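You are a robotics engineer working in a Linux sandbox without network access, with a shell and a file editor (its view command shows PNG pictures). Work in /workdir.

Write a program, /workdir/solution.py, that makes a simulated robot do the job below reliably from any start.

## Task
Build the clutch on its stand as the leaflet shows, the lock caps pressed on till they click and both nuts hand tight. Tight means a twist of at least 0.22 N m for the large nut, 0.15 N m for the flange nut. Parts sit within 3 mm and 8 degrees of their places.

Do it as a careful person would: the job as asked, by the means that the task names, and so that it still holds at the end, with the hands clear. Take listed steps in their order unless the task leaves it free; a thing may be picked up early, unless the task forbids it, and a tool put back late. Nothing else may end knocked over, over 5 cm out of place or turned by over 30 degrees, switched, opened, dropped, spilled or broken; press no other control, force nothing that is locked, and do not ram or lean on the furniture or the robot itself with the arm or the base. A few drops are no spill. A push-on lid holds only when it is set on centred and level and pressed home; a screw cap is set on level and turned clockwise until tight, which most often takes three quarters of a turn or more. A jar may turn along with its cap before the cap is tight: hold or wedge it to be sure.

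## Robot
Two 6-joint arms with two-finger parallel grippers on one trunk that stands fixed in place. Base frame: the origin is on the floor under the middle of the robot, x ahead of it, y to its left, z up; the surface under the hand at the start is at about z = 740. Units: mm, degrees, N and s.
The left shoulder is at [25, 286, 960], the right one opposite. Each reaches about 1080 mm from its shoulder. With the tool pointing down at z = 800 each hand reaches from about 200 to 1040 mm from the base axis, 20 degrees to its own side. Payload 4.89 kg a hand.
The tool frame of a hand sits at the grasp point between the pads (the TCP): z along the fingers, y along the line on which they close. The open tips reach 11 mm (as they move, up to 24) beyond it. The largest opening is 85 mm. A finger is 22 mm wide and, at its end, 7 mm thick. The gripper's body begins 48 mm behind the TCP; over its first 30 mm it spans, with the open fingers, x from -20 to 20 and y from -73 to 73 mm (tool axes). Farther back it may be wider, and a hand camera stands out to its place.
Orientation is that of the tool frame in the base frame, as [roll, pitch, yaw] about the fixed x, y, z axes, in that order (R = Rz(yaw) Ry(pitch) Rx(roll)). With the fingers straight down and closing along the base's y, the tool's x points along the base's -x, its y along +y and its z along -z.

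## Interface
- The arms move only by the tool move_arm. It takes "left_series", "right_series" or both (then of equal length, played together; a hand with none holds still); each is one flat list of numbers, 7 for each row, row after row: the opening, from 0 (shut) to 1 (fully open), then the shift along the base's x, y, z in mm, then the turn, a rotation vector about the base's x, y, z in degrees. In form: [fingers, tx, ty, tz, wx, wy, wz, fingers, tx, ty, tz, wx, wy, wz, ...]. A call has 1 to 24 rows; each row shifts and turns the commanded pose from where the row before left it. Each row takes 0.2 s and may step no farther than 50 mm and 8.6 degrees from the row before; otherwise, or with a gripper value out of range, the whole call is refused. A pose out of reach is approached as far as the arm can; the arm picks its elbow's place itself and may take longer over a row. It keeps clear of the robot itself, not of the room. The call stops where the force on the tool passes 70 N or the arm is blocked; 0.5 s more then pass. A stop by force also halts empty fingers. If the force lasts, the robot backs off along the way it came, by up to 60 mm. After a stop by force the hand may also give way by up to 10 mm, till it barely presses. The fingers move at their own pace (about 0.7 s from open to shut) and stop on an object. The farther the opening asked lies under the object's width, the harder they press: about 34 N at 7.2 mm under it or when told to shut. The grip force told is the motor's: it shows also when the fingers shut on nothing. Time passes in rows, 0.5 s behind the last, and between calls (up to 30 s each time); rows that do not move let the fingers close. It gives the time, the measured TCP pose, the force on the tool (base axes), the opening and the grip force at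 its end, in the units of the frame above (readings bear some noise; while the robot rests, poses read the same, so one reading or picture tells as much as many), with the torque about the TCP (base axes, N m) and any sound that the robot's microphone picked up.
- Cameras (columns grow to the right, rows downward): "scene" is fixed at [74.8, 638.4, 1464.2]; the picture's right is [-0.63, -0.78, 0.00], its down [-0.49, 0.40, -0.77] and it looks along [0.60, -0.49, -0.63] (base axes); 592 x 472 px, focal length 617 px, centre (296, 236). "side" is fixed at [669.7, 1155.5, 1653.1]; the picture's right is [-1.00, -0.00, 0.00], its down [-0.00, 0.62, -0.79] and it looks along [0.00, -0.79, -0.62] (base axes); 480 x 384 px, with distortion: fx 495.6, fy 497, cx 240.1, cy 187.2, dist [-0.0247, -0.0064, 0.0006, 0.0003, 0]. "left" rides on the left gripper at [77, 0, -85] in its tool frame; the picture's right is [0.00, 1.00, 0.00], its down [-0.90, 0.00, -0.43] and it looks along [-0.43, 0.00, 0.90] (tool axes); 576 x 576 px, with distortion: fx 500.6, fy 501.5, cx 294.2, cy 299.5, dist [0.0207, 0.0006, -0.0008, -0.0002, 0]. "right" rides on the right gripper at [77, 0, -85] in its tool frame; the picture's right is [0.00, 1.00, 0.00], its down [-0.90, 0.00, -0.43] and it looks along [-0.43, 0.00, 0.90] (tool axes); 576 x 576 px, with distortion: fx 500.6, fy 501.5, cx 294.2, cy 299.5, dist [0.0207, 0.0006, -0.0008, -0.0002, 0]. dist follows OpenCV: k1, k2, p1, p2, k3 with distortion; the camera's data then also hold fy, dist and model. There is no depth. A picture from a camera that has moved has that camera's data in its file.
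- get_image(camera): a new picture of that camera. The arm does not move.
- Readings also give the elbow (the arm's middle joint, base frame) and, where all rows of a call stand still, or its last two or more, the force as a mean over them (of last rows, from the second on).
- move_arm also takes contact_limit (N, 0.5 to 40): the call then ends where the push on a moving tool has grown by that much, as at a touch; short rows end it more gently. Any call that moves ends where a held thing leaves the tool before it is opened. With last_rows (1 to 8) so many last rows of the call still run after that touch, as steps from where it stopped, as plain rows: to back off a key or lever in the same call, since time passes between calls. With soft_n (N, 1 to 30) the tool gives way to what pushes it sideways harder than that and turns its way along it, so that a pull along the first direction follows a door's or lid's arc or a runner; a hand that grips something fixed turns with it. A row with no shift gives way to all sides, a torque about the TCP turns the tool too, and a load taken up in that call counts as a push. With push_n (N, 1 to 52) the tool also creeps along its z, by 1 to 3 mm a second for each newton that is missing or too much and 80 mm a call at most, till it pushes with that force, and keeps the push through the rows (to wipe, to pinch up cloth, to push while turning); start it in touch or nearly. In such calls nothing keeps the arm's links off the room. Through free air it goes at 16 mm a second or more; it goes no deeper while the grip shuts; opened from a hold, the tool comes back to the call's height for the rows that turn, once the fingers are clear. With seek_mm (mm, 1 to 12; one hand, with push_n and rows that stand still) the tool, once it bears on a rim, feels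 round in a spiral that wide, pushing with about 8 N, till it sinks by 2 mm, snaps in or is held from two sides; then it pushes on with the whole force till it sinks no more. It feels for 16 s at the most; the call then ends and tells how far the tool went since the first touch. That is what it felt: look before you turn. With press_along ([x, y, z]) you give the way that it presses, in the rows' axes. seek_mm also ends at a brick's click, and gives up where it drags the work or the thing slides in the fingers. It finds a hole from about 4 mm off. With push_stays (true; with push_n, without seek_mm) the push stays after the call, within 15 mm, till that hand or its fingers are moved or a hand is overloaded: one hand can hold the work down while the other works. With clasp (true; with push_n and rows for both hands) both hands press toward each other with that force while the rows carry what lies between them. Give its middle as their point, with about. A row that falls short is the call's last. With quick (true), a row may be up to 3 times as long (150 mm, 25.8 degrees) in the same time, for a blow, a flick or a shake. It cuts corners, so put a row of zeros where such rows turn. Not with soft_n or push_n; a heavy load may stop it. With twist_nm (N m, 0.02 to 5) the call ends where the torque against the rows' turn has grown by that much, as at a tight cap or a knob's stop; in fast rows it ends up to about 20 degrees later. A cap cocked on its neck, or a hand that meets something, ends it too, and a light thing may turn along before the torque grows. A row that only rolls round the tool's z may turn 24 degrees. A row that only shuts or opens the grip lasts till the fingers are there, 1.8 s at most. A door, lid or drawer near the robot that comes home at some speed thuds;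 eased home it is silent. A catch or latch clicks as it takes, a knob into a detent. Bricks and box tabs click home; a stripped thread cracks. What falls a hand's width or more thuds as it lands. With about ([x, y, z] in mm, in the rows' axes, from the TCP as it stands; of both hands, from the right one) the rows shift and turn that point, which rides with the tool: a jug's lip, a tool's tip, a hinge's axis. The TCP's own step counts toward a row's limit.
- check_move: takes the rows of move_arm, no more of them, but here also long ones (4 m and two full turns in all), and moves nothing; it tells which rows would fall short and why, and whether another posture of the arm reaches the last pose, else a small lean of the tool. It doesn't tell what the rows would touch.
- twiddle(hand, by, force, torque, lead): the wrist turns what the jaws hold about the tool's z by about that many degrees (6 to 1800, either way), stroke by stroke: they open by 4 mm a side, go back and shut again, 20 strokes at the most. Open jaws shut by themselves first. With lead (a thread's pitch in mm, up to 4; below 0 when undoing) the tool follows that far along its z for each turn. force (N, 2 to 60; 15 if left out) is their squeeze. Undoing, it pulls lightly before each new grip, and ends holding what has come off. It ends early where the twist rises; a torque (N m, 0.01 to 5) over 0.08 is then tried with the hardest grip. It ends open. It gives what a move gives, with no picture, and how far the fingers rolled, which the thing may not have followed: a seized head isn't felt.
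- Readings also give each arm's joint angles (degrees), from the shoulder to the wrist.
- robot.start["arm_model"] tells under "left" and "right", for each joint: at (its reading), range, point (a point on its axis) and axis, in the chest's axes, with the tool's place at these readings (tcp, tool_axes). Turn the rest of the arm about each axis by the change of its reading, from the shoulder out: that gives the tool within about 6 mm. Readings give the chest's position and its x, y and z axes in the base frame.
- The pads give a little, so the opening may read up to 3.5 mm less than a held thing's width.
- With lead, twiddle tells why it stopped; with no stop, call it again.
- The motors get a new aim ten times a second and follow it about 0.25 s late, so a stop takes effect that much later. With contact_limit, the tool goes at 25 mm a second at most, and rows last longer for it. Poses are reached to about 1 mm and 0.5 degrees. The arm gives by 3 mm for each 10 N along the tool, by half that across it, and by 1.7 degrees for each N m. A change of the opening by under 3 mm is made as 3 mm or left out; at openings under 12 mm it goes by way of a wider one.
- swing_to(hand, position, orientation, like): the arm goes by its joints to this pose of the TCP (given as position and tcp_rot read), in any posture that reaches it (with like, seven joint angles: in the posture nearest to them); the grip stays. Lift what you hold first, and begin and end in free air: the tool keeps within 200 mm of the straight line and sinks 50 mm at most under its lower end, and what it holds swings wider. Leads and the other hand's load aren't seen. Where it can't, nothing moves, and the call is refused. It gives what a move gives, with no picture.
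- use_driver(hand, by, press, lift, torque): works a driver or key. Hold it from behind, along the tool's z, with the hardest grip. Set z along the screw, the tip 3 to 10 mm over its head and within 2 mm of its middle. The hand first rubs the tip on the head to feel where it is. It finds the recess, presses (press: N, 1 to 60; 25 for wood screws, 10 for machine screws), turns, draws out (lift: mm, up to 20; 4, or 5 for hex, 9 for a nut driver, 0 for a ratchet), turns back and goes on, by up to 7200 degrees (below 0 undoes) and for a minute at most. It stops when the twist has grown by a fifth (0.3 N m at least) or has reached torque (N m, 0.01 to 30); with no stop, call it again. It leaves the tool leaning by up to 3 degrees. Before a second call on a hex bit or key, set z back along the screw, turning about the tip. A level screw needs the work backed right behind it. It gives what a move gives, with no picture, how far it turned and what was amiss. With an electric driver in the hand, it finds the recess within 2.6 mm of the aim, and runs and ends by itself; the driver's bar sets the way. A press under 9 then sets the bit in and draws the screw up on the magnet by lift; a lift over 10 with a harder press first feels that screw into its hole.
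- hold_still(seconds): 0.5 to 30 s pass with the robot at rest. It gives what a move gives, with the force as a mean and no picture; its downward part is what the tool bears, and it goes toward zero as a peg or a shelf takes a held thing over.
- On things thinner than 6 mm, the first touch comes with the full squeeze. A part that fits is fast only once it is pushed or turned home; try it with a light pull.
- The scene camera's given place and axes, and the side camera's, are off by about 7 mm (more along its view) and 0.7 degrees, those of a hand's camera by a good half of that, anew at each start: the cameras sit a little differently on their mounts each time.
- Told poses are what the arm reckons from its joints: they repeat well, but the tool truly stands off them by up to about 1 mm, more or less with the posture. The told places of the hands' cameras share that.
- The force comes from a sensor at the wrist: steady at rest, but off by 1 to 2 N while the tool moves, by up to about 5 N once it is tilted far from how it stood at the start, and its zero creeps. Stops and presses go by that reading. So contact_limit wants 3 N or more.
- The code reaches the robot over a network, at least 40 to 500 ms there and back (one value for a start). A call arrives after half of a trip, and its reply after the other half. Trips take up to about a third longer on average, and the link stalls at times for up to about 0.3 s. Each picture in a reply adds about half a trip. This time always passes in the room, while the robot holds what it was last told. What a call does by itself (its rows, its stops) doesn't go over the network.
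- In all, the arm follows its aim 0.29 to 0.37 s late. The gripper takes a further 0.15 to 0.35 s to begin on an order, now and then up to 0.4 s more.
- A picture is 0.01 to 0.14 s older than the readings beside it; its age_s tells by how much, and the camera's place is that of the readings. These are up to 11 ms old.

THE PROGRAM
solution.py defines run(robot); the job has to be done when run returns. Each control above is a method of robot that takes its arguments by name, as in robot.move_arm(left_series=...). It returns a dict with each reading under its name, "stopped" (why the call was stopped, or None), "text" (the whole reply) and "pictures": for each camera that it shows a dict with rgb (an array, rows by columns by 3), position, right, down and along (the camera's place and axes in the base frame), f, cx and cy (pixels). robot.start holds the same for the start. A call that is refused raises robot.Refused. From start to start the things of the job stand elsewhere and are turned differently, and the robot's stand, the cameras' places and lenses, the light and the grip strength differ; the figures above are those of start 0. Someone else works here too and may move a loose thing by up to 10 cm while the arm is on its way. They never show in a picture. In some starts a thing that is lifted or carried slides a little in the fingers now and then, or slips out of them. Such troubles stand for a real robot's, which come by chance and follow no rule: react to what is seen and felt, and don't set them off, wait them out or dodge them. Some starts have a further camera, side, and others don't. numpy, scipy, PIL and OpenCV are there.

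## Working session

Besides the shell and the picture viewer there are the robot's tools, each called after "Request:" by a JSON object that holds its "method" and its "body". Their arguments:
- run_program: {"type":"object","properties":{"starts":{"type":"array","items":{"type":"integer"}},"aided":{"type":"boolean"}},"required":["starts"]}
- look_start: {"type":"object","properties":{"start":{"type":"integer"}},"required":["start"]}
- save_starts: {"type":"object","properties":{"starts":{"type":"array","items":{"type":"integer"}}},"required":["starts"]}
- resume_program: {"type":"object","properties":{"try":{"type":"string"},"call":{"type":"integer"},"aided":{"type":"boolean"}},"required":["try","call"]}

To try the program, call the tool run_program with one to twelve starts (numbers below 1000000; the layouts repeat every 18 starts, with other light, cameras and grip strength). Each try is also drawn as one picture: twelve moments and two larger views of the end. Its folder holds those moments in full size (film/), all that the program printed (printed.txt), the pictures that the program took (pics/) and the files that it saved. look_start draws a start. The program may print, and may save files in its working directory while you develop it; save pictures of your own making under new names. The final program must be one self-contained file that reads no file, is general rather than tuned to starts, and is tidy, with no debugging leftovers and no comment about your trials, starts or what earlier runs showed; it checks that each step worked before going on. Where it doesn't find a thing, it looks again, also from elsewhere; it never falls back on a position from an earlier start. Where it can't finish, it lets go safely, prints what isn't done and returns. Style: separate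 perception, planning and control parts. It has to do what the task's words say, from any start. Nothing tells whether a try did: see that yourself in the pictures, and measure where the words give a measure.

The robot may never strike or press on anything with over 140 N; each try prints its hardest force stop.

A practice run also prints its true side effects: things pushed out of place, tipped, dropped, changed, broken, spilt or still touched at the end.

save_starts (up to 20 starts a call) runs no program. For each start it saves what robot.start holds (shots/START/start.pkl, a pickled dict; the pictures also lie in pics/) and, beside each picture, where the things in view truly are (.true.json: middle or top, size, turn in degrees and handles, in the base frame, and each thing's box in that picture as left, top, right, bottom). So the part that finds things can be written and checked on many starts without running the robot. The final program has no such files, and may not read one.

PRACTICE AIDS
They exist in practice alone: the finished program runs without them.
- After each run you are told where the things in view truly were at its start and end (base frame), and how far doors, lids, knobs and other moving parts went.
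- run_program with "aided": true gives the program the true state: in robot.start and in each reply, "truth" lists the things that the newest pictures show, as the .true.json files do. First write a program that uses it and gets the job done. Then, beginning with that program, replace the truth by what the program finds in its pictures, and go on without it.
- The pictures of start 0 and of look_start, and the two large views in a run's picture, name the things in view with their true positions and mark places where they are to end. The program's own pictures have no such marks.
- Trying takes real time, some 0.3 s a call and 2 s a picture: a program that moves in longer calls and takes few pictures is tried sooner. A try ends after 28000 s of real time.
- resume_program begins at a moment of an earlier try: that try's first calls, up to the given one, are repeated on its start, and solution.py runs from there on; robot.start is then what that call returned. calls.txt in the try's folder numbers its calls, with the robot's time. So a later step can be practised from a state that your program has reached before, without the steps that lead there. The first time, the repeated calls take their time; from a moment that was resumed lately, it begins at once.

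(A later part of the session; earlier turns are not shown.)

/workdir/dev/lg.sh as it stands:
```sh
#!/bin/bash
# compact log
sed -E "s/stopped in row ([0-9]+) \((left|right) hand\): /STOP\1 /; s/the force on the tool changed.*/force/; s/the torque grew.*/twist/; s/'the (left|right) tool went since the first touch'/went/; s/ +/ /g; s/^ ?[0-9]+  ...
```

View /workdir/view/a.png

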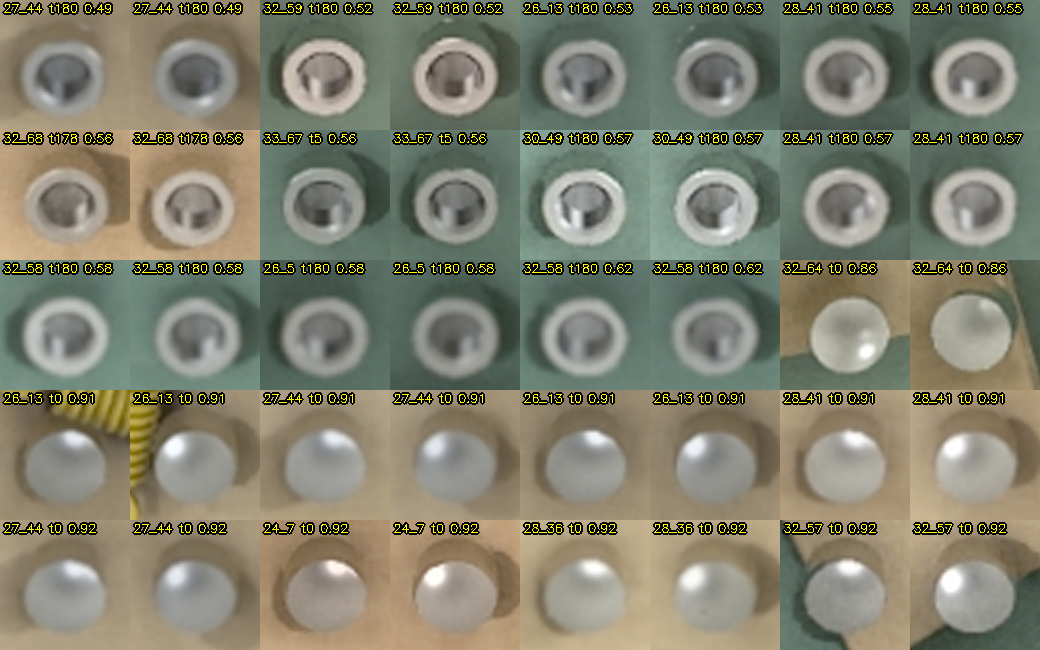

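```bash
cd /workdir; for d in runs/024* runs/02[78]* runs/030* runs/032*; do W=260 dev/lg.sh ${d#runs/} | awk -v d=${d#runs/} '/STEP/{s=$5" "$6} /seek/{x=$0; sub(/.*F \[/,"F [",x); sub(/T \[.*\] w/,"w",x); printf "%s %s %s", d, s, substr(x,1,130); n=1; next} n==1{printf " || %s", substr($0,10,40); n=2} n==2&&/ rec /{print " || "substr($0,index($0,"tilt"),45); n=0}'; done
```

```text
024_start14 damper  F [0.2 -1.2 0.2] w 11.5 STOP4 it sank and bears again, or is held from two sides; the commanded pos {went: [0.4, 0.6, 0.0]} || inserted [0.74 0.36 -1.35] F [0.2 -1.2 0 || tilt 0.0 s 0.78 d [0.11 0.17 -0.45] gap -11.6
024_start14 drum  F [-0.1 0.7 -2.3] w 25.9 STOP4 it sank and bears again, or is held from two sides; the commanded pose {went: [-0.4, 0.5, -29.5]} || 9 inserted [0.61 -0.16 -0.08] F [-0.1 0. || tilt 0.0 s 0.78 d [0.06 -0.14 -0.03] gap -57.
024_start3 damper  F [1.1 0.8 1. ] w 11.9 STOP4 it sank and bears again, or is held from two sides; the commanded pos {went: [-0.3, -0.1, 0.0]} || inserted [0.03 0.19 -0.95] F [1.1 0.8 1. || tilt 0.0 s 0.78 d [-0.18 -0.22 -0.05] gap -11
024_start3 damper  F [-0.8 -0.7 0.8] w 11.9 STOP4 it sank and bears again, or is held from two sides; the commanded pos {went: [0.5, 0.4, -0.4]} || inserted [0.53 0.42 -0.83] F [-0.8 -0.7  || tilt 0.0 s 0.80 d [0.22 0.14 -0.12] gap -11.4
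024_start3 damper  F [0.3 0.8 0.7] w 11.9 STOP4 it sank and bears again, or is held from two sides; the commanded pos {went: [-0.8, -0.1, -0.5]} || inserted [0.05 0.35 -0.56] F [0.3 0.8 0. || tilt 0.0 s 0.78 d [-0.39 0.12 -0.09] gap -11.
024_start7 damper  F [0.3 -1.6 0.6] w 11.5 STOP4 it sank and bears again, or is held from two sides; the commanded pos {went: [0.6, 0.1, 0.0]} || inserted [1.17 0.28 -1.16] F [0.3 -1.6 0 || tilt 0.0 s 0.80 d [0.03 0.27 -0.01] gap -10.9
024_start7 shoe  F [-0.4 -1.4 1. ] w 31.6 STOP4 it sank and bears again, or is held from two sides; the commanded pos {went: [-1.9, -1.0, -3.9]} || inserted [0.29 0.33 4.44] F [-0.4 -1.4 1 || tilt 0.0 s 0.84 d [-0.48 0.27 0.39] gap 1.1
027_start37 damper  F [0.1 -1. 0.4] w 11.5 STOP4 it sank and bears again, or is held from two sides; the commanded pos {went: [1.8, 1.1, -1.3]} || inserted [2.15 1.02 -2.78] F [0.1 -1. 0. || tilt 0.0 s 0.78 d [0.18 0.13 -0.25] gap -11.7
027_start37 shoe  F [-0.6 -0.6 -2. ] w 31.7 STOP4 it sank and bears again, or is held from two sides; the commanded pos {went: [-0.5, 2.0, -3.8]} || inserted [-0.03 -0.56 3.96] F [-0.6 -0.6 || tilt 0.0 s 0.85 d [0.13 0.24 0.21] gap 0.4
027_start38 damper  F [0.6 -0.1 1.9] w 11.6 STOP4 it sank and bears again, or is held from two sides; the commanded pos {went: [0.3, 0.1, -10.2]} || inserted [1.17 0.32 -2.05] F [0.6 -0.1 1 || tilt 0.0 s 0.70 d [-0.03 0.07 -0.28] gap -11.
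027_start38 shoe  F [-0.3 -0.8 1.4] w 31.6 STOP4 it sank and bears again, or is held from two sides; the commanded pos {went: [-2.1, 0.2, -3.7]} || inserted [0.53 0.87 3.55] F [-0.3 -0.8 1 || tilt 0.0 s 0.82 d [-0.22 0.43 0.44] gap 0.8
027_start44 damper  F [0.2 -1.3 1.6] w 11.5 STOP4 it sank and bears again, or is held from two sides; the commanded pos {went: [0.6, 0.3, 0.0]} || inserted [1.16 0.57 -1.33] F [0.2 -1.3 1 || tilt 0.0 s 0.73 d [-0.08 0.08 -0.11] gap -11.
027_start44 damper  F [0.7 -0.8 1.8] w 12.0 STOP4 it sank and bears again, or is held from two sides; the commanded pos {went: [0.2, 0.1, -10.4]} || inserted [0.73 -0.28 -1.51] F [0.7 -0.8  || tilt 0.0 s 0.74 d [-0.47 -0.18 0.43] gap -10.
027_start44 damper  F [-0.8 -1.6 2.3] w 12.0 STOP4 it sank and bears again, or is held from two sides; the commanded pos {went: [0.2, 0.3, 0.0]} || inserted [0.31 -0.24 -0.82] F [-0.8 -1.6 || tilt 0.0 s 0.72 d [-0.06 0.28 0.16] gap -11.2
027_start44 shoe  F [-0.2 -1. 1.4] w 31.7 STOP4 it sank and bears again, or is held from two sides; the commanded pos {went: [-1.6, -2.2, -4.3]} || inserted [0.13 -0.5 4.16] F [-0.2 -1. 1. || tilt 0.0 s 0.79 d [-0.2 -0.42 0.75] gap 1.0
027_start44 drum  F [1.1 -0.9 -3.6] w 25.9 STOP4 it sank and bears again, or is held from two sides; the commanded pose {went: [-1.0, 0.1, 0.0]} ||  inserted [0.12 -0.49 0.18] F [1.1 -0.9  || tilt 0.0 s 0.78 d [-0.38 -0.11 -0.15] gap -57
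028_start36 damper  F [-1.3 -0.7 -0.3] w 12.1 STOP4 it sank and bears again, or is held from two sides; the commanded pos {went: [0.6, 0.3, -0.1]} || inserted [0.82 -0.01 -1.39] F [-1.3 -0.7 || tilt 0.0 s 0.76 d [0.26 0.19 -0.54] gap -11.9
028_start36 damper  F [-0.5 -0.6 0.6] w 11.7 STOP4 it sank and bears again, or is held from two sides; the commanded pos {went: [0.3, 0.7, 0.0]} || inserted [0.97 1.02 -1.39] F [-0.5 -0.6  || tilt 0.0 s 0.75 d [0.16 0.18 -0.5 ] gap -11.8
028_start36 drum  F [1.5 0. -5.2] w 26.1 STOP4 it sank and bears again, or is held from two sides; the commanded pose {went: [-0.9, 0.1, 0.0]} ||  inserted [0.45 -0.49 -0.18] F [1.5 0. - || tilt 0.0 s 0.77 d [-0.35 -0.05 0.07] gap -57.
028_start40 damper  F [1.1 -0.1 1. ] w 11.6 STOP4 it sank and bears again, or is held from two sides; the commanded pos {went: [0.3, 0.8, -10.5]} || inserted [1.05 0.3 -2.16] F [1.1 -0.1 1. || tilt 0.0 s 0.77 d [-0.1 0.15 -0.11] gap -11.2
028_start41 damper  F [-0.2 0.5 1.8] w 12.1 STOP4 it sank and bears again, or is held from two sides; the commanded pos {went: [0.2, -0.2, -10.5]} || inserted [0.42 0.11 -1.41] F [-0.2 0.5 1 || tilt 0.0 s 0.78 d [0.37 -0.25 -0.47] gap -11.
028_start41 shoe  F [-1. -0.5 0.5] w 31.6 STOP4 it sank and bears again, or is held from two sides; the commanded pos {went: [-1.7, -0.8, -3.5]} || inserted [0.23 0.09 3.53] F [-1. -0.5 0. || tilt 0.0 s 0.83 d [-0.23 0.22 0.33] gap 0.8
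028_start41 shoe  F [-1. -0.5 1.2] w 31.6 STOP4 it sank and bears again, or is held from two sides; the commanded pos {went: [0.3, 1.4, -2.7]} || inserted [0.1 -0.88 4.27] F [-1. -0.5 1. || tilt 0.0 s 0.86 d [0.4 0.01 0.18] gap 0.6
028_start51 spacer  F [-0.7 0. 2. ] w 20.0 STOP4 it sank and bears again, or is held from two sides; the commanded pose {went: [-0.3, 0.4, -31.5]} ||  inserted [-0.25 -0.11 0.19] F [-0.7 0.  || tilt 0.0 s 0.72 d [0.05 0.33 -0.45] gap -46.5
028_start52 shoe  F [1. -1.7 -1.7] w 31.5 STOP4 it sank and bears again, or is held from two sides; the commanded pos {went: [-1.9, 0.4, -2.3]} || inserted [0.46 -0.25 3.15] F [1. -1.7 -1 || tilt 0.0 s 0.82 d [-0.44 0.43 0.74] gap 1.2
028_start56 damper  F [-0.2 0.6 1.7] w 11.5 STOP4 it sank and bears again, or is held from two sides; the commanded pos {went: [0.0, 1.0, -10.8]} || inserted [0.56 1.3 -3.02] F [-0.2 0.6 1. || tilt 0.0 s 0.77 d [0.16 0.16 -0.97] gap -11.9
028_start56 shoe  F [-0.1 0.6 -1.6] w 31.7 STOP4 it sank and bears again, or is held from two sides; the commanded pos {went: [-1.0, -0.2, -11.4]} || inserted [0.32 -0.95 5.83] F [-0.1 0.6 - || tilt 0.0 s 0.83 d [0.22 -0.14 0.5 ] gap 1.1
028_start56 shoe  F [-1.4 -0.4 0.2] w 31.7 STOP4 it sank and bears again, or is held from two sides; the commanded pos {went: [-0.3, -0.4, -11.4]} || inserted [0.72 -0.53 4.78] F [-1.4 -0.4  || tilt 0.0 s 0.83 d [-0.31 0.34 0.16] gap 0.8
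030_start46 shoe  F [0.3 -1.3 1.8] w 31.7 STOP4 it sank and bears again, or is held from two sides; the commanded pos {went: [-2.3, 0.2, -4.3]} || inserted [0.45 -0.28 3.96] F [0.3 -1.3 1 || tilt 0.0 s 0.83 d [-0.47 0.17 0.38] gap 0.7
030_start47 damper  F [-0.4 0.6 1.6] w 11.0 STOP4 it sank and bears again, or is held from two sides; the commanded pos {went: [-0.3, 0.1, -10.5]} || inserted [-0.07 0.11 -0.79] F [-0.4 0.6  || tilt 0.0 s 0.76 d [-0.17 0.17 -0.33] gap -11.
030_start53 damper  F [-0.1 0.6 1.9] w 11.6 STOP4 it sank and bears again, or is held from two sides; the commanded pos {went: [-0.1, 0.5, -10.7]} || inserted [0.06 0.92 -1.55] F [-0.1 0.6 1 || tilt 0.0 s 0.77 d [-0.1 -0.1 -0.37] gap -11.6
032_start57 shoe  F [0.8 1.4 -1. ] w 31.7 STOP4 it sank and bears again, or is held from two sides; the commanded pos {went: [0.6, 0.7, -13.9]} || inserted [-0.21 0.14 4.07] F [0.8 1.4 -1 || tilt 0.0 s 0.78 d [0.32 0.26 0.05] gap 0.5
032_start58 damper  F [-1.1 -1.3 0.6] w 11.8 STOP4 it sank and bears again, or is held from two sides; the commanded pos {went: [0.4, 0.3, -0.2]} || inserted [-0.26 0.17 -0.32] F [-1.1 -1.3 || tilt 0.0 s 0.71 d [-0.04 0.15 -0.41] gap -11.
032_start59 damper  F [-0.7 -1. 0.1] w 11.8 STOP4 it sank and bears again, or is held from two sides; the commanded pos {went: [0.4, 0.9, -0.3]} || inserted [1.08 0.82 -1.24] F [-0.7 -1. 0 || tilt 0.0 s 0.80 d [0.31 0.26 -0.21] gap -11.7
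032_start59 damper  F [-0.7 -0.6 1.5] w 11.8 STOP4 it sank and bears again, or is held from two sides; the commanded pos {went: [0.2, 0.6, -0.4]} || inserted [0.59 0.4 -1.17] F [-0.7 -0.6 1 || tilt 0.0 s 0.79 d [0.03 0.32 -0.08] gap -11.6
032_start61 shoe  F [-3.3 -1. 1.6] w 31.6 STOP4 it sank and bears again, or is held from two sides; the commanded pos {went: [0.7, 1.7, -3.3]} || inserted [-0.31 -0.02 4.15] F [-3.3 -1.  || tilt 0.0 s 0.85 d [0.36 0.24 0.3 ] gap 0.9
032_start61 drum  F [-0.2 -0.2 -4. ] w 26.0 STOP4 it sank and bears again, or is held from two sides; the commanded pose {went: [-0.9, 0.1, -0.1]} ||  inserted [0.19 -0.35 0.08] F [-0.2 -0.2 || tilt 0.0 s 0.81 d [-0.31 -0.06 -0.27] gap -58
032_start64 damper  F [-0.2 -0.7 0.9] w 11.1 STOP4 it sank and bears again, or is held from two sides; the commanded pos {went: [-0.1, 0.2, -12.4]} || inserted [0.14 0.27 -2.73] F [-0.2 -0.7  || tilt 0.0 s 0.81 d [0.26 -0.08 -0.83] gap -12.
032_start64 damper  F [-0.5 0.3 0.4] w 11.7 STOP4 it sank and bears again, or is held from two sides; the commanded pos {went: [1.1, 0.1, -2.4]} || inserted [1.78 0.89 -3.13] F [-0.5 0.3 0 || tilt 0.0 s 0.81 d [0.64 0.09 -0.65] gap -12.2
032_start64 shoe  F [0.3 -0.8 0.1] w 31.5 STOP4 it sank and bears again, or is held from two sides; the commanded pos {went: [-2.7, -0.1, -4.3]} || inserted [0.45 0.19 4.34] F [0.3 -0.8 0. || tilt 0.0 s 0.83 d [-0.23 0.16 0.39] gap 0.5
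032_start64 shoe  F [0.2 -0.4 -2.4] w 30.3 STOP4 it sank and bears again, or is held from two sides; the commanded pos {went: [0.0, -0.5, -11.2]} || inserted [-1.27 0.13 1.92] F [0.2 -0.4 - || tilt 0.0 s 0.82 d [0.02 0.51 0.43] gap 0.5
032_start68 damper  F [-0.4 -1.5 0.6] w 12.1 STOP4 it sank and bears again, or is held from two sides; the commanded pos {went: [0.7, 0.2, 0.0]} || inserted [1.28 0.49 -1.47] F [-0.4 -1.5  || tilt 0.0 s 0.80 d [0.3 0.26 -0.22] gap -11.4
032_start68 drum  F [-0.6 0. -1.9] w 26.0 STOP4 it sank and bears again, or is held from two sides; the commanded pose {went: [-0.7, 0.1, -29.7]} ||  inserted [1.02 0.46 -0. ] F [-0.6 0. -1 || tilt 0.0 s 0.77 d [-0.04 -0.02 -0.01] gap -57
```

```bash
cd /workdir; wc -l src/*; cat src/00_head.py src/10_geometry.py src/20_shapes.py
```

```text
    15 src/00_head.py
   108 src/10_geometry.py
   315 src/20_shapes.py
   179 src/22_parts.py
    41 src/24_steps.py
   242 src/30_vision.py
   346 src/32_finding.py
    72 src/40_reach.py
   295 src/42_planner.py
    91 src/50_control.py
   216 src/52_skills.py
   257 src/60_job.py
  2177 total
"""Builds the centrifugal clutch on its stand in the order of the leaflet.

Parts of this file: geometry, models of the parts, perception, planning, control, and the job.
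Lengths are in mm, angles in degrees, forces in N.
"""
from contextlib import suppress
from dataclasses import dataclass, field
from functools import cache, cached_property
from itertools import chain, combinations, islice, product

import cv2
import numpy as np
from scipy import ndimage
from scipy.optimize import least_squares, linprog
from scipy.spatial.transform import Rotation
# ======================================================================================
# Geometry
# ======================================================================================

X, Y, Z = np.eye(3)


def length(v):
    return np.linalg.norm(v, axis=-1)


def unit(v):
    v = np.asarray(v, float)
    return v / np.maximum(length(v)[..., None], 1e-9)


def dot(a, b):
    return np.sum(a * b, axis=-1)


def turn(vector):
    """The rotation matrix of a rotation vector."""
    return cv2.Rodrigues(np.radians(np.asarray(vector, float)))[0]


def turn_vector(matrix):
    return Rotation.from_matrix(matrix).as_rotvec(degrees=True)


def swing(a, b):
    """The shortest rotation vector that takes direction a to direction b."""
    axis = np.cross(a, b)
    return unit(axis) * np.degrees(np.arctan2(length(axis), dot(a, b)))


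def polar(radius, angle, z=0.0):
    angle = np.radians(angle)
    return np.stack(np.broadcast_arrays(radius * np.cos(angle), radius * np.sin(angle), z), -1)


def bearing(v):
    return np.degrees(np.arctan2(v[1], v[0]))


def wrap(angle, period=360.0):
    return (angle + period / 2) % period - period / 2


def flat(v):
    return np.asarray(v, float) * (1, 1, 0)


def grid(low, high, step, z=0.0):
    """Points a step apart over a level rectangle."""
    x, y = np.meshgrid(np.arange(low[0], high[0], step), np.arange(low[1], high[1], step), indexing="ij")
    return np.stack([x.ravel(), y.ravel(), np.full(x.size, z)], 1)


def inside(outline, points):
    """How far each point lies inside the outline, seen from above; below 0 if it lies outside."""
    corners = np.array(outline[:, :2], np.float32)
    return np.array([cv2.pointPolygonTest(corners, (float(x), float(y)), True) for x, y, _ in points])


def hull(points):
    return points[cv2.convexHull(np.array(points[:, :2], np.float32), returnPoints=False).ravel()]


class Pose:
    """A place p and an orientation R; `pose @ x` maps points or another pose."""

    def __init__(self, p=(0, 0, 0), R=None):
        self.p = np.array(p, float)
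        self.R = np.eye(3) if R is None else R

    def __matmul__(self, other):
        if isinstance(other, Pose):
            return Pose(self @ other.p, self.R @ other.R)
        return np.asarray(other, float) @ self.R.T + self.p

    def inverse(self):
        return Pose(-self.p @ self.R, self.R.T)

    def local(self, points):
        return (points - self.p) @ self.R

    def moved(self, shift):
        return Pose(self.p + shift, self.R)

    def turned(self, vector, about):
        R = turn(vector)
        return Pose(about + R @ (self.p - about), R @ self.R)

    @property
    def axis(self):
        return self.R[:, 2]

    @property
    def yaw(self):
        return bearing(turn(swing(self.axis, Z)) @ self.R[:, 0])

    @property
    def tilt(self):
        return np.degrees(np.arccos(np.clip(self.R[2, 2], -1, 1)))


def upright(p, yaw=0.0):
    return Pose(p, turn(Z * yaw))
# ======================================================================================
# Models: shapes with edges to look for and a body that hides and hinders
# ======================================================================================

class Shape:
    """A rigid body, built up of turned and extruded pieces."""

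    def __init__(self, spacing=1.0, cell=0.25):
        self.spacing, self.cell = spacing, cell
        self._creases = []      # point, tangent, normals of the two faces, hollow, weight
        self._tubes = []        # point on the axis, tangent, radius, weight
        self._fills = []        # functions that give the lowest and highest z over x, y
        self._bores = []
        self._skin = []

    def _angles(self, radius):
        count = int(np.clip(2 * np.pi * radius / self.spacing, 12, 120))
        return np.arange(count) * 360 / count

    def _along(self, a, b, spacing=None):
        count = max(1, round(length(b - a) / (spacing or self.spacing)))
        return a + (b - a) * ((np.arange(count) + 0.5) / count)[:, None]

    def _crease(self, points, tangent, one, other, hollow=False, weight=1.0):
        columns = np.broadcast_arrays(points, tangent, one, other)
        self._creases.append(np.hstack([*columns, np.tile([hollow, weight], (len(points), 1))]))

    def _tube(self, points, tangent, radius, weight=1.0):
        columns = np.broadcast_arrays(points, tangent)
        self._tubes.append(np.hstack([*columns, np.tile([radius, weight], (len(points), 1))]))

    def lathe(self, profile, at=(0, 0, 0)):
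        """Adds a turned piece: corners (r, z, weight of that edge), outward, up and inward."""
        at, profile = np.array(at, float), np.array(profile, float)
        corners = profile[:, :2]
        ahead = np.roll(corners, -1, 0)
        for k, (r, z, weight) in enumerate(profile):
            into, out = unit(corners[k] - corners[k - 1]), unit(ahead[k] - corners[k])
            angles = self._angles(r)
            if weight > 0:
                self._crease(at + polar(r, angles, z), polar(1, angles + 90),
                             polar(into[1], angles, -into[0]), polar(out[1], angles, -out[0]),
                             into[0] * out[1] < into[1] * out[0], weight)
            if out[1] > 0.999 and ahead[k, 1] - z > 2.5:
                self._tube(self._along(at + Z * z, at + Z * ahead[k, 1]), Z, r)
            for ring_r, ring_z in [corners[k], *self._along(corners[k], ahead[k], 3.0)]:
                self._skin.append(at + polar(ring_r, self._angles(ring_r), ring_z))

        def fill(x, y):
            r = np.hypot(x - at[0], y - at[1])
            low, high = np.full(r.shape, np.inf), np.full(r.shape, -np.inf)
            for (r0, z0), (r1, z1) in zip(corners, ahead):
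                if r0 != r1:
                    over = (r >= min(r0, r1)) & (r <= max(r0, r1))
                    z = at[2] + z0 + (r[over] - r0) * (z1 - z0) / (r1 - r0)
                    low[over], high[over] = np.minimum(low[over], z), np.maximum(high[over], z)
            return low, high

        self._fills.append(fill)
        return self

    def prism(self, outline, low, high, foot=0.5):
        """Adds a piece with upright sides over an anticlockwise outline."""
        outline = flat(outline)
        for before, a, b in zip(np.roll(outline, 1, 0), outline, np.roll(outline, -1, 0)):
            points, tangent = self._along(a, b), unit(b - a)
            side, last_side = np.cross(tangent, Z), np.cross(unit(a - before), Z)
            self._crease(points + Z * high, tangent, side, Z)
            self._crease(points + Z * low, tangent, side, -Z, weight=foot)
            if side @ last_side < 0.7:
                self._crease(self._along(a + Z * low, a + Z * high), Z, side, last_side, weight=foot)
            for z in np.linspace(low, high, 2 + int((high - low) / 4)):
                self._skin.append(np.vstack([a, points]) + Z * z)
        face = grid(outline.min(0), outline.max(0), max(3.0, self.spacing))
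        self._skin.append(face[inside(outline, face) > 0] + Z * high)

        def fill(x, y):
            mask = np.zeros(x.shape, np.uint8)
            cells = (outline[:, 1::-1] - (y[0, 0], x[0, 0])) / self.cell
            cv2.fillPoly(mask, [np.round(cells).astype(np.int32)], 1)
            return np.where(mask, low, np.inf), np.where(mask, high, -np.inf)

        self._fills.append(fill)
        return self

    def bore(self, at, radius, low, high, weight=1.0, foot=0.3):
        """Drills a hole through all pieces."""
        angles = self._angles(radius)
        for z, face, share in ((high, Z, 1.0), (low, -Z, foot)):
            self._crease(flat(at) + polar(radius, angles, z), polar(1, angles + 90),
                         polar(-1, angles), face, weight=weight * share)
        self._bores.append((at[0], at[1], radius))
        return self

    def wire(self, path, radius, weight=1.0):
        """Adds a round rod along a level path."""
        pieces = [(self._along(a, b), unit(b - a)) for a, b in zip(path[:-1], path[1:])]
        for points, tangent in pieces:
            self._tube(points, tangent, radius, weight)
            self._skin += [points + turn(tangent * a) @ Z * radius for a in range(0, 360, 30)]

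        def fill(x, y):
            gap = np.full(x.shape, np.inf)
            for a, b in zip(path[:-1], path[1:]):
                tx, ty, _ = unit(b - a)
                run, off = (x - a[0]) * tx + (y - a[1]) * ty, (y - a[1]) * tx - (x - a[0]) * ty
                beside = (run > -self.cell) & (run < length(b - a) + self.cell)
                gap = np.where(beside, np.minimum(gap, abs(off)), gap)
            half = np.where(gap < radius, np.sqrt(np.maximum(radius ** 2 - gap ** 2, 0)), -np.inf)
            return path[0][2] - half, path[0][2] + half

        self._fills.append(fill)
        return self

    @cached_property
    def creases(self):
        rows = np.vstack(self._creases + [np.zeros((0, 14))])
        return rows[rows[:, 13] > 0]

    @cached_property
    def tubes(self):
        return np.vstack(self._tubes + [np.zeros((0, 8))])

    @cached_property
    def skin(self):
        """Points spread over the surface."""
        return np.unique(np.round(np.vstack(self._skin), 2), axis=0)

    @cached_property
    def box(self):
        return np.array([self.skin.min(0), self.skin.max(0)])

    @cached_property
    def centre(self):
        return self.box.mean(0)

    @cached_property
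    def radius(self):
        return length(self.skin - self.centre).max()

    @cached_property
    def _spans(self):
        """The lowest and highest z of the slightly shrunken body over a grid."""
        x, y = np.meshgrid(*(np.arange(a - 1, b + 1, self.cell) for a, b in self.box.T[:2]),
                           indexing="ij")
        low, high = np.full(x.shape, np.inf, np.float32), np.full(x.shape, -np.inf, np.float32)
        for fill in self._fills:
            piece_low, piece_high = fill(x, y)
            low[:], high[:] = np.minimum(low, piece_low), np.maximum(high, piece_high)
        for at_x, at_y, radius in self._bores:
            high[np.hypot(x - at_x, y - at_y) < radius] = -np.inf
        return ndimage.maximum_filter(low, 3) + 0.2, ndimage.minimum_filter(high, 3) - 0.2

    def span(self, points):
        """The lowest and highest z of the body over each point."""
        low, high = self._spans
        cells = np.round((points[..., :2] - self.box[0, :2] + 1) / self.cell).astype(int)
        i, j = (np.clip(cells[..., k], 0, low.shape[k] - 1) for k in (0, 1))
        return low[i, j], high[i, j]

    def contains(self, points):
        low, high = self.span(points)
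        return (points[..., 2] > low) & (points[..., 2] < high)

    @cached_property
    def core(self):
        """Points spread through the inside."""
        points = np.random.default_rng(0).uniform(*self.box, (2000, 3))
        return points[self.contains(points)][:400]

    def hides(self, points, eye):
        """Which of the points the body hides from the eye."""
        rays = unit(eye - points)
        walls = (self.box[:, None] - points) / np.where(abs(rays) < 1e-9, 1e-9, rays)
        enter, leave = np.maximum(walls.min(0).max(1), 0.4), walls.max(0).min(1)
        hidden = enter < leave
        if hidden.any():
            steps = enter[hidden, None] + (leave - enter)[hidden, None] * np.linspace(0, 1, 32) ** 1.5
            way = points[hidden, None] + rays[hidden, None] * steps[..., None]
            hidden[hidden] = self.contains(way).any(1)
        return hidden

    def edges(self, eye):
        """Points, tangents and weights of the edges that show from the eye."""
        creases, tubes = self.creases, self.tubes
        sight = unit(eye - creases[:, :3])
        one, other = dot(sight, creases[:, 6:9]) > 0.03, dot(sight, creases[:, 9:12]) > 0.03
        creases = creases[np.where(creases[:, 12] > 0, one & other, one | other)]
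        toward = eye - tubes[:, :3]
        toward -= tubes[:, 3:6] * dot(toward, tubes[:, 3:6])[:, None]
        aslant = length(toward) > tubes[:, 6] + 0.12 * length(eye - tubes[:, :3])
        tubes, toward = tubes[aslant], toward[aslant]
        sine = tubes[:, 6:7] / length(toward)[:, None]
        middle = tubes[:, :3] + unit(toward) * sine * tubes[:, 6:7]
        aside = np.cross(tubes[:, 3:6], unit(toward)) * np.sqrt(1 - sine ** 2) * tubes[:, 6:7]
        points = np.vstack([creases[:, :3], middle + aside, middle - aside])
        tangents = np.vstack([creases[:, 3:6], tubes[:, 3:6], tubes[:, 3:6]])
        weights = np.concatenate([creases[:, 13], tubes[:, 7], tubes[:, 7]])
        weights = weights * length(np.cross(tangents, unit(eye - points)))
        shown = ~self.hides(points, eye)
        return points[shown], tangents[shown], weights[shown]


class Group(Shape):
    """Bodies that move as one."""

    def __init__(self, members):
        super().__init__()
        self.members = list(members)
        self._skin = [member.skin for member in members]

    def hides(self, points, eye):
        return np.any([member.hides(points, eye) for member in self.members], 0)

    def edges(self, eye):
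        found = []
        for member in self.members:
            points, tangents, weights = member.shape.edges(member.pose.local(eye))
            found.append((member.pose @ points, tangents @ member.pose.R.T, weights))
        points, tangents, weights = (np.concatenate(column) for column in zip(*found))
        shown = ~self.hides(points, eye)
        return points[shown], tangents[shown], weights[shown]


@dataclass
class Grip:
    """Where a part may be held between the pads."""
    at: np.ndarray      # midway between the faces that the pads hold
    across: np.ndarray  # the direction in which the fingers close
    width: float
    depth: float = 4.5  # how far the tips should reach beyond `at`
    least: float = 2.0  # and how far they must
    play: float = 8.0   # how far `at` may lie off the middle of the pads
    cost: float = 0.0


@dataclass(eq=False)
class Kind:
    name: str
    shape: Shape
    colour: str = ""
    count: int = 1
    period: int = 360           # of its symmetry about z; 0 if it is round
    reversible: bool = False    # the same either way up
    rests: tuple = (0,)         # turns about x in which it may lie
    grips: tuple = ()
    squeeze: float = 10.0       # how far under its width the fingers are told to close


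@dataclass(eq=False)
class Body:
    """A thing of some kind at a pose. `score` tells how well pictures bore it out, `weight` on how many edges."""
    kind: Kind
    pose: Pose
    score: float = 0.0
    weight: float = np.inf

    @property
    def evidence(self):
        return (self.score - 0.4) * self.weight

    @property
    def shape(self):
        return self.kind.shape

    @property
    def centre(self):
        return self.pose @ self.shape.centre

    @cached_property
    def skin(self):
        return self.pose @ self.shape.skin

    def at(self, pose):
        return Body(self.kind, pose, self.score, self.weight)

    def moved(self, shift):
        return self.at(self.pose.moved(shift))

    def turned(self, vector):
        return self.at(self.pose.turned(vector, self.centre))

    def tidied(self):
        """The same body, described the right way up and, if it is round, with its y level."""
        R = self.pose.R @ turn(X * 180) if self.kind.reversible and self.pose.tilt > 90 else self.pose.R
        if self.kind.period == 0:
            R = turn(Z * bearing(R[:, 2])) @ turn(Y * Pose(R=R).tilt)
        return self.at(centred(self.kind, self.centre, R).pose)

    def contains(self, points):
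        return self.shape.contains(self.pose.local(points))

    def hides(self, points, eye):
        return self.shape.hides(self.pose.local(points), self.pose.local(eye))

    def near(self, other, gap=0.0):
        return length(self.centre - other.centre) < self.shape.radius + other.shape.radius + gap

    def is_among(self, others):
        return any(other.kind is self.kind and length(other.centre - self.centre) < 8 for other in others)

    def clashes(self, other):
        """Whether the two claim much the same space."""
        return self.near(other) and any(a.contains(b.pose @ b.shape.core).mean() > 0.25
                                        for a, b in ((self, other), (other, self)))

    def covers(self, other):
        """Whether the other would catch on this body if it were lifted."""
        points = self.skin + polar(1.2, np.arange(0, 360, 90))[:, None]
        overlaps = [other.contains(points - Z * lift).sum() for lift in range(0, 22, 3) if self.near(other)]
        return bool(overlaps) and max(overlaps) > 2 * overlaps[0] + 5


def centred(kind, centre, R):
    return Body(kind, Pose(centre, R) @ Pose(-kind.shape.centre))
```

```bash
cd /workdir; cat src/22_parts.py src/24_steps.py
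```

```text
# ======================================================================================
# Models: the parts of the clutch, each upright with its underside at z = 0
# ======================================================================================

THIRDS = (0, 120, 240)
PIVOT_CIRCLE, PIVOT_ANGLE = 43.5, 43.0
DAMPER_CIRCLE = 43.1
SHOE_ANGLE = 82.5
POST_CIRCLE, POST_ANGLE = 31.6, 23.45
SPRING_EYE = 18.8   # from the middle of the spring


def tube_profile(inner, outer, height):
    return [(inner, 0, 0.2), (outer, 0, 0.3), (outer, height, 1.3), (inner, height, 1.3)]


def hexagon(across_flats):
    return polar(across_flats / np.sqrt(3), np.arange(0, 360, 60))


def sector(inner, outer, first, last):
    angles = np.linspace(first, last, 1 + round((last - first) / 4))
    return np.vstack([polar(outer, angles), polar(inner, angles[::-1])])


def stand_shape():
    return Shape(2.0).lathe([
        (0, 0, 0), (75, 0, 0.3), (75, 17, 1), (71, 21, 0.5), (24, 21, 0.5), (24, 34, 1), (13.5, 34, 0.3),
        (13.5, 46.5, 0), (12.75, 47.3, 0.5), (6, 47.3, 0.3), (6, 92.3, 0), (4.8, 93.5, 1), (0, 93.5, 0)])


def plate_shape():
    shape = Shape(1.5).lathe([(14, 0, 0.3), (54, 0, 0.5), (54, 2.7, 0), (53.7, 3, 1), (14.75, 3, 0.5), (14, 2.3, 0)])
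    for third in THIRDS:
        shape.lathe([(0, 0, 0), (4.5, 0, 0.5), (4.5, 15.7, 0.5), (3, 15.7, 0), (3, 24.5, 0), (2.3, 25.2, 0.5),
                     (0, 25.2, 0)], polar(PIVOT_CIRCLE, PIVOT_ANGLE + third, 3))
        shape.lathe([(0, 0, 0), (2.5, 0, 0.5), (2.5, 11, 0.5), (2, 11.5, 0), (0, 11.5, 0)],
                    polar(DAMPER_CIRCLE, third, 3))
    return shape


def shoe_shape():
    shape = Shape(1.5).prism(sector(26, 52, -52, 52), 0, 16)
    shape.prism(sector(52, 55, -20, 50), 1, 15)
    shape.bore(polar(PIVOT_CIRCLE, PIVOT_ANGLE - SHOE_ANGLE), 4.95, 0, 16, weight=2, foot=0)
    shape.bore(polar(DAMPER_CIRCLE, 120 - SHOE_ANGLE), 6.55, 0, 16, weight=2, foot=0)
    for angle in (-POST_ANGLE, POST_ANGLE):
        shape.lathe([(0, 0, 0), (3.6, 0, 0.3), (3.6, 4.4, 0.7), (1.8, 4.4, 0), (1.8, 9, 0), (0.9, 10.2, 0),
                     (0, 10.2, 0)], polar(POST_CIRCLE, angle, 16))
    return shape


def spring_shape():
    """Lies along x, with its axis at z = 0."""
    shape = Shape(1.0).wire(np.array([-12.5 * X, 12.5 * X]), 4.5)
    for end in (-1, 1):
        shape.wire(end * (SPRING_EYE * X + polar(3.5, np.linspace(-165, 165, 23))), 0.7)
    return shape


def ring_shape():
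    shape = Shape(1.5).lathe([(37.2, 0, 0.5), (52.5, 0, 0.7), (52.5, 10, 1), (51, 10, 0.2), (51, 2, 0), (37.2, 2, 1)])
    for third in THIRDS:
        shape.bore(polar(PIVOT_CIRCLE, third), 3.75, 0, 2, weight=2, foot=0.7)
    return shape


def drum_shape():
    shape = Shape(2.0).lathe([(6.4, 31, 0), (56, 31, 0), (57, 0, 0), (58.9, 0, 0.5), (58.9, 31, 0), (58.15, 33.1, 1),
                              (13, 34, 0.2), (13, 44.5, 2), (7.1, 44.5, 1), (6.4, 43.7, 1)])
    for angle in range(0, 360, 60):
        shape.bore(polar(34, angle), 6.8, 31, 33.7, weight=0.7, foot=0)
    return shape


def flange_nut_shape():
    shape = Shape().lathe([(0, 0, 0), (12, 0, 0.5), (12, 2, 0.7), (0, 2, 0)])
    return shape.prism(hexagon(18.8), 2, 13, foot=0.2).bore((0, 0, 0), 6.4, 0, 13)


def damper_shape():
    return Shape().lathe([(2.65, 0.8, 0.7), (3.35, 0, 0.4), (5, 0, 0.4), (6, 1, 1), (6, 11, 1), (5, 12, 0.4),
                          (3.35, 12, 0.4), (2.65, 11.2, 0.7)])


def cap_shape():
    return Shape().lathe([(3.3, 0, 1.5), (6, 0, 1), (6, 7.2, 0), (5.6, 8, 1.1), (0, 8, 0), (0, 7, 0), (3.3, 7, 0)])


def board_shape(pegs):
    shape = Shape(4.0, 0.5).prism(BOARD_CORNERS, 0, 8.6)
    for _, x, y, *steps in pegs:
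        profile = [(0, 0, 0)]
        for radius, top in steps:
            profile += [(radius, profile[-1][1], 0.3), (radius, top, 0.5)]
        shape.lathe(profile + [(0, profile[-1][1], 0)], (x, y, 8.8))
    return shape


def finger_shape():
    """Its tip is at z = 0, its pad at y = 0; a margin is included."""
    shape = Shape(3.0)
    for half, thick, low, high in ((12, 8, -6, 1), (12, 15, -38, -4), (20, 36, -80, -36)):
        shape.prism(np.array([(-half, -0.3, 0), (half, -0.3, 0), (half, thick, 0), (-half, thick, 0)]), low, high)
    return shape


def grips_around(z, width, depth, least, bearings=range(0, 180, 15)):
    return [Grip(Z * z, polar(1, across), width, depth, least) for across in bearings]


def grip_by_ends(height):
    return [Grip(Z * height / 2, Z, height, cost=2)]


def grip_by_eyes(skew):
    along, aside, _ = polar(SPRING_EYE, abs(skew))
    return Grip(Z * 0, polar(1, skew), 8.4 + 2 * along, 3.5, 2, play=9.1 - aside, cost=abs(skew) / 6)


FLATS = (30, 90, 150)
BOARD_HALF = np.array([155.0, 139.5, 0])
BOARD_CORNERS = np.array([(-1, -1, 0), (1, -1, 0), (1, 1, 0), (-1, 1, 0)]) * BOARD_HALF
LABEL_MIDDLE, LABEL_HALF = np.array([-149.0, 0, 9]), np.array([4.0, 55, 10])

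STAND = Kind("stand", stand_shape(), "blue", period=0)
PLATE = Kind("drive plate", plate_shape(), "yellow", period=120,
             grips=[Grip(polar(PIVOT_CIRCLE, PIVOT_ANGLE + third, 11), polar(1, PIVOT_ANGLE + third), 9, 6, 3, 0)
                    for third in THIRDS])
LARGE_NUT = Kind("large nut", Shape(1.5).prism(hexagon(38.8), 0, 10).bore((0, 0, 0), 14.4, 0, 10), "grey",
                 period=60, reversible=True, grips=grips_around(5, 38.8, 2.5, -1, FLATS))
DAMPER = Kind("damper", damper_shape(), "red", 3, period=0, reversible=True, rests=(0, 90),
              grips=grips_around(6, 12, 3, -1) + grip_by_ends(12), squeeze=5)
SHOE = Kind("shoe", shoe_shape(), "grey", 3, grips=[Grip(polar(39.3, 0, 8), X, 31.4, -2.5, -4, 0)])
SPRING = Kind("spring", spring_shape(), "yellow", 3, period=180, reversible=True, rests=(0, 60), squeeze=4.5,
              grips=[Grip(Z * 0, Y, 9, 3.5, 2, 15, cost=1)] + [grip_by_eyes(skew) for skew in range(-16, 17, 4)])
RING = Kind("retaining ring", ring_shape(), "grey", period=120,
            grips=[Grip(polar(51, angle, 5), polar(1, angle), 2.5, 1.5, -1, 0, abs(wrap(angle - 60, 120)) / 20)
                   for third in THIRDS for angle in (third + 35, third + 60, third + 85)])
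CAP = Kind("lock cap", cap_shape(), "grey", 3, period=0, rests=(0, 90, 180),
           grips=grips_around(4, 12, 0.7, -0.3) + grip_by_ends(8), squeeze=4.3)
SPACER = Kind("spacer", Shape().lathe(tube_profile(6.3, 10, 14)), "yellow", period=0, reversible=True,
              rests=(0, 90), grips=grips_around(7, 20, 2, -3) + grip_by_ends(14))
DRUM = Kind("drum", drum_shape(), "grey", period=60, grips=grips_around(39, 26, 3.5, 1.5))
WASHER = Kind("washer", Shape().lathe(tube_profile(6.3, 13, 3)), "grey", period=0, reversible=True,
              grips=grips_around(1.5, 26, 3, 0.2), squeeze=4.5)
FLANGE_NUT = Kind("flange nut", flange_nut_shape(), "yellow", period=60, rests=(0, 100, 180),
                  grips=grips_around(7.5, 18.8, 3.5, -1.5, FLATS) + grip_by_ends(13))
PARTS = (DRUM, PLATE, RING, SHOE, LARGE_NUT, SPRING, FLANGE_NUT, WASHER, SPACER, DAMPER, CAP)

# The pegs of each board: the part that belongs there, x, y, and the radius and top of each step.
PEGS = {"drum parts board": [(PLATE, 82, -72, (20, 14), (13, 17.5)), (LARGE_NUT, -25, -40, (13, 4)),
                             (SPACER, -25, -105, (5, 4)), (FLANGE_NUT, -100, -105, (5, 4)),
                             (WASHER, -100, -40, (8, 11), (5, 13.5))],
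        "shoe parts board": [peg for y in (-80, 5, 90) for peg in (
            (DAMPER, -5.5, y, (2.2, 3)), (CAP, -112.5, y, (2.8, 2)),
            (SPRING, -60, y - SPRING_EYE, (3.6, 9), (1.8, 13)), (SPRING, -60, y + SPRING_EYE, (3.6, 9), (1.8, 13)))]}
BOARDS = [Kind(name, board_shape(pegs), "wood") for name, pegs in PEGS.items()]
FINGER = Kind("finger", finger_shape())
FULL_OPENING = 85.0


def home_of(kind):
    """The board on or near which a part is laid out: the parts that come in threes belong to the shoes."""
    return BOARDS[kind.count == 3]


def quarters(board):
    return board.pose @ (0.55 * BOARD_CORNERS)


def tip_reach(width):
    """How far the finger tips reach beyond the TCP at an opening."""
    return np.sqrt(57.5 ** 2 - (width / 2 - 5.7) ** 2) - 33.0


def finger_bodies(tool, width):
    return [Body(FINGER, tool @ upright((0, 0, 0), yaw) @ Pose((0, width / 2, tip_reach(width))))
            for yaw in (0, 180)]
# ======================================================================================
# Models: the steps of the leaflet
# ======================================================================================

@dataclass(eq=False)
class Step:
    """A part and its seat. Heights count from that seat."""
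    kind: Kind
    host: Kind                  # the seat is given from the foot of this one's axis
    seat: Pose
    lead: float                 # the height at which the part meets its pin or shaft
    slack: float                # the height from which it may be let go
    thread: float = 0.0         # the height from which it is screwed down
    torque: float = 0.0         # in N m, to which it is tightened
    press: np.ndarray = None    # where the part may be pressed home
    click: bool = False         # whether it has to be
    rolls: tuple = (0,)         # turns about its x with which it may go on

    def misfit(self, part, seat):
        """How far any point of the part is from its place."""
        yaw, period = part.pose.yaw - seat.yaw, part.kind.period
        if self.host is PLATE and period:
            yaw -= wrap(yaw, period)
        return length(part.skin - seat @ upright((0, 0, 0), yaw) @ part.shape.skin).max()


STEPS = [
    Step(PLATE, STAND, Pose(Z * 34.2), 59.5, 8),
    Step(LARGE_NUT, STAND, Pose(Z * 37.3), 56.5, 11.5, thread=8.3, torque=0.33),
    *(Step(DAMPER, PLATE, Pose(polar(DAMPER_CIRCLE, third, 37.3)), 11.5, 6, press=Z * 12) for third in THIRDS),
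    *(Step(SHOE, PLATE, upright(Z * 37.4, SHOE_ANGLE + third), 25.2, 11, press=polar(43, 0, 16)) for third in THIRDS),
    *(Step(SPRING, PLATE, upright(polar(25.4, SHOE_ANGLE + 60 + third, 58.7), SHOE_ANGLE + 150 + third), 5.5, 3,
           rolls=(0, -10, 10)) for third in THIRDS),
    Step(RING, PLATE, upright(Z * 54.2, PIVOT_ANGLE), 8.3, 4.5),
    *(Step(CAP, PLATE, Pose(polar(PIVOT_CIRCLE, PIVOT_ANGLE + third, 56.5)), 6.0, 5.1, press=Z * 8, click=True)
      for third in THIRDS),
    Step(SPACER, STAND, Pose(Z * 47.5), 46, 25),
    Step(DRUM, STAND, upright(Z * 35.7, 37), 28, 6),
    Step(WASHER, STAND, Pose(Z * 80.8), 12.7, 6),
    Step(FLANGE_NUT, STAND, Pose(Z * 84.0), 9.5, 10.5, thread=8.0, torque=0.24),
]
```

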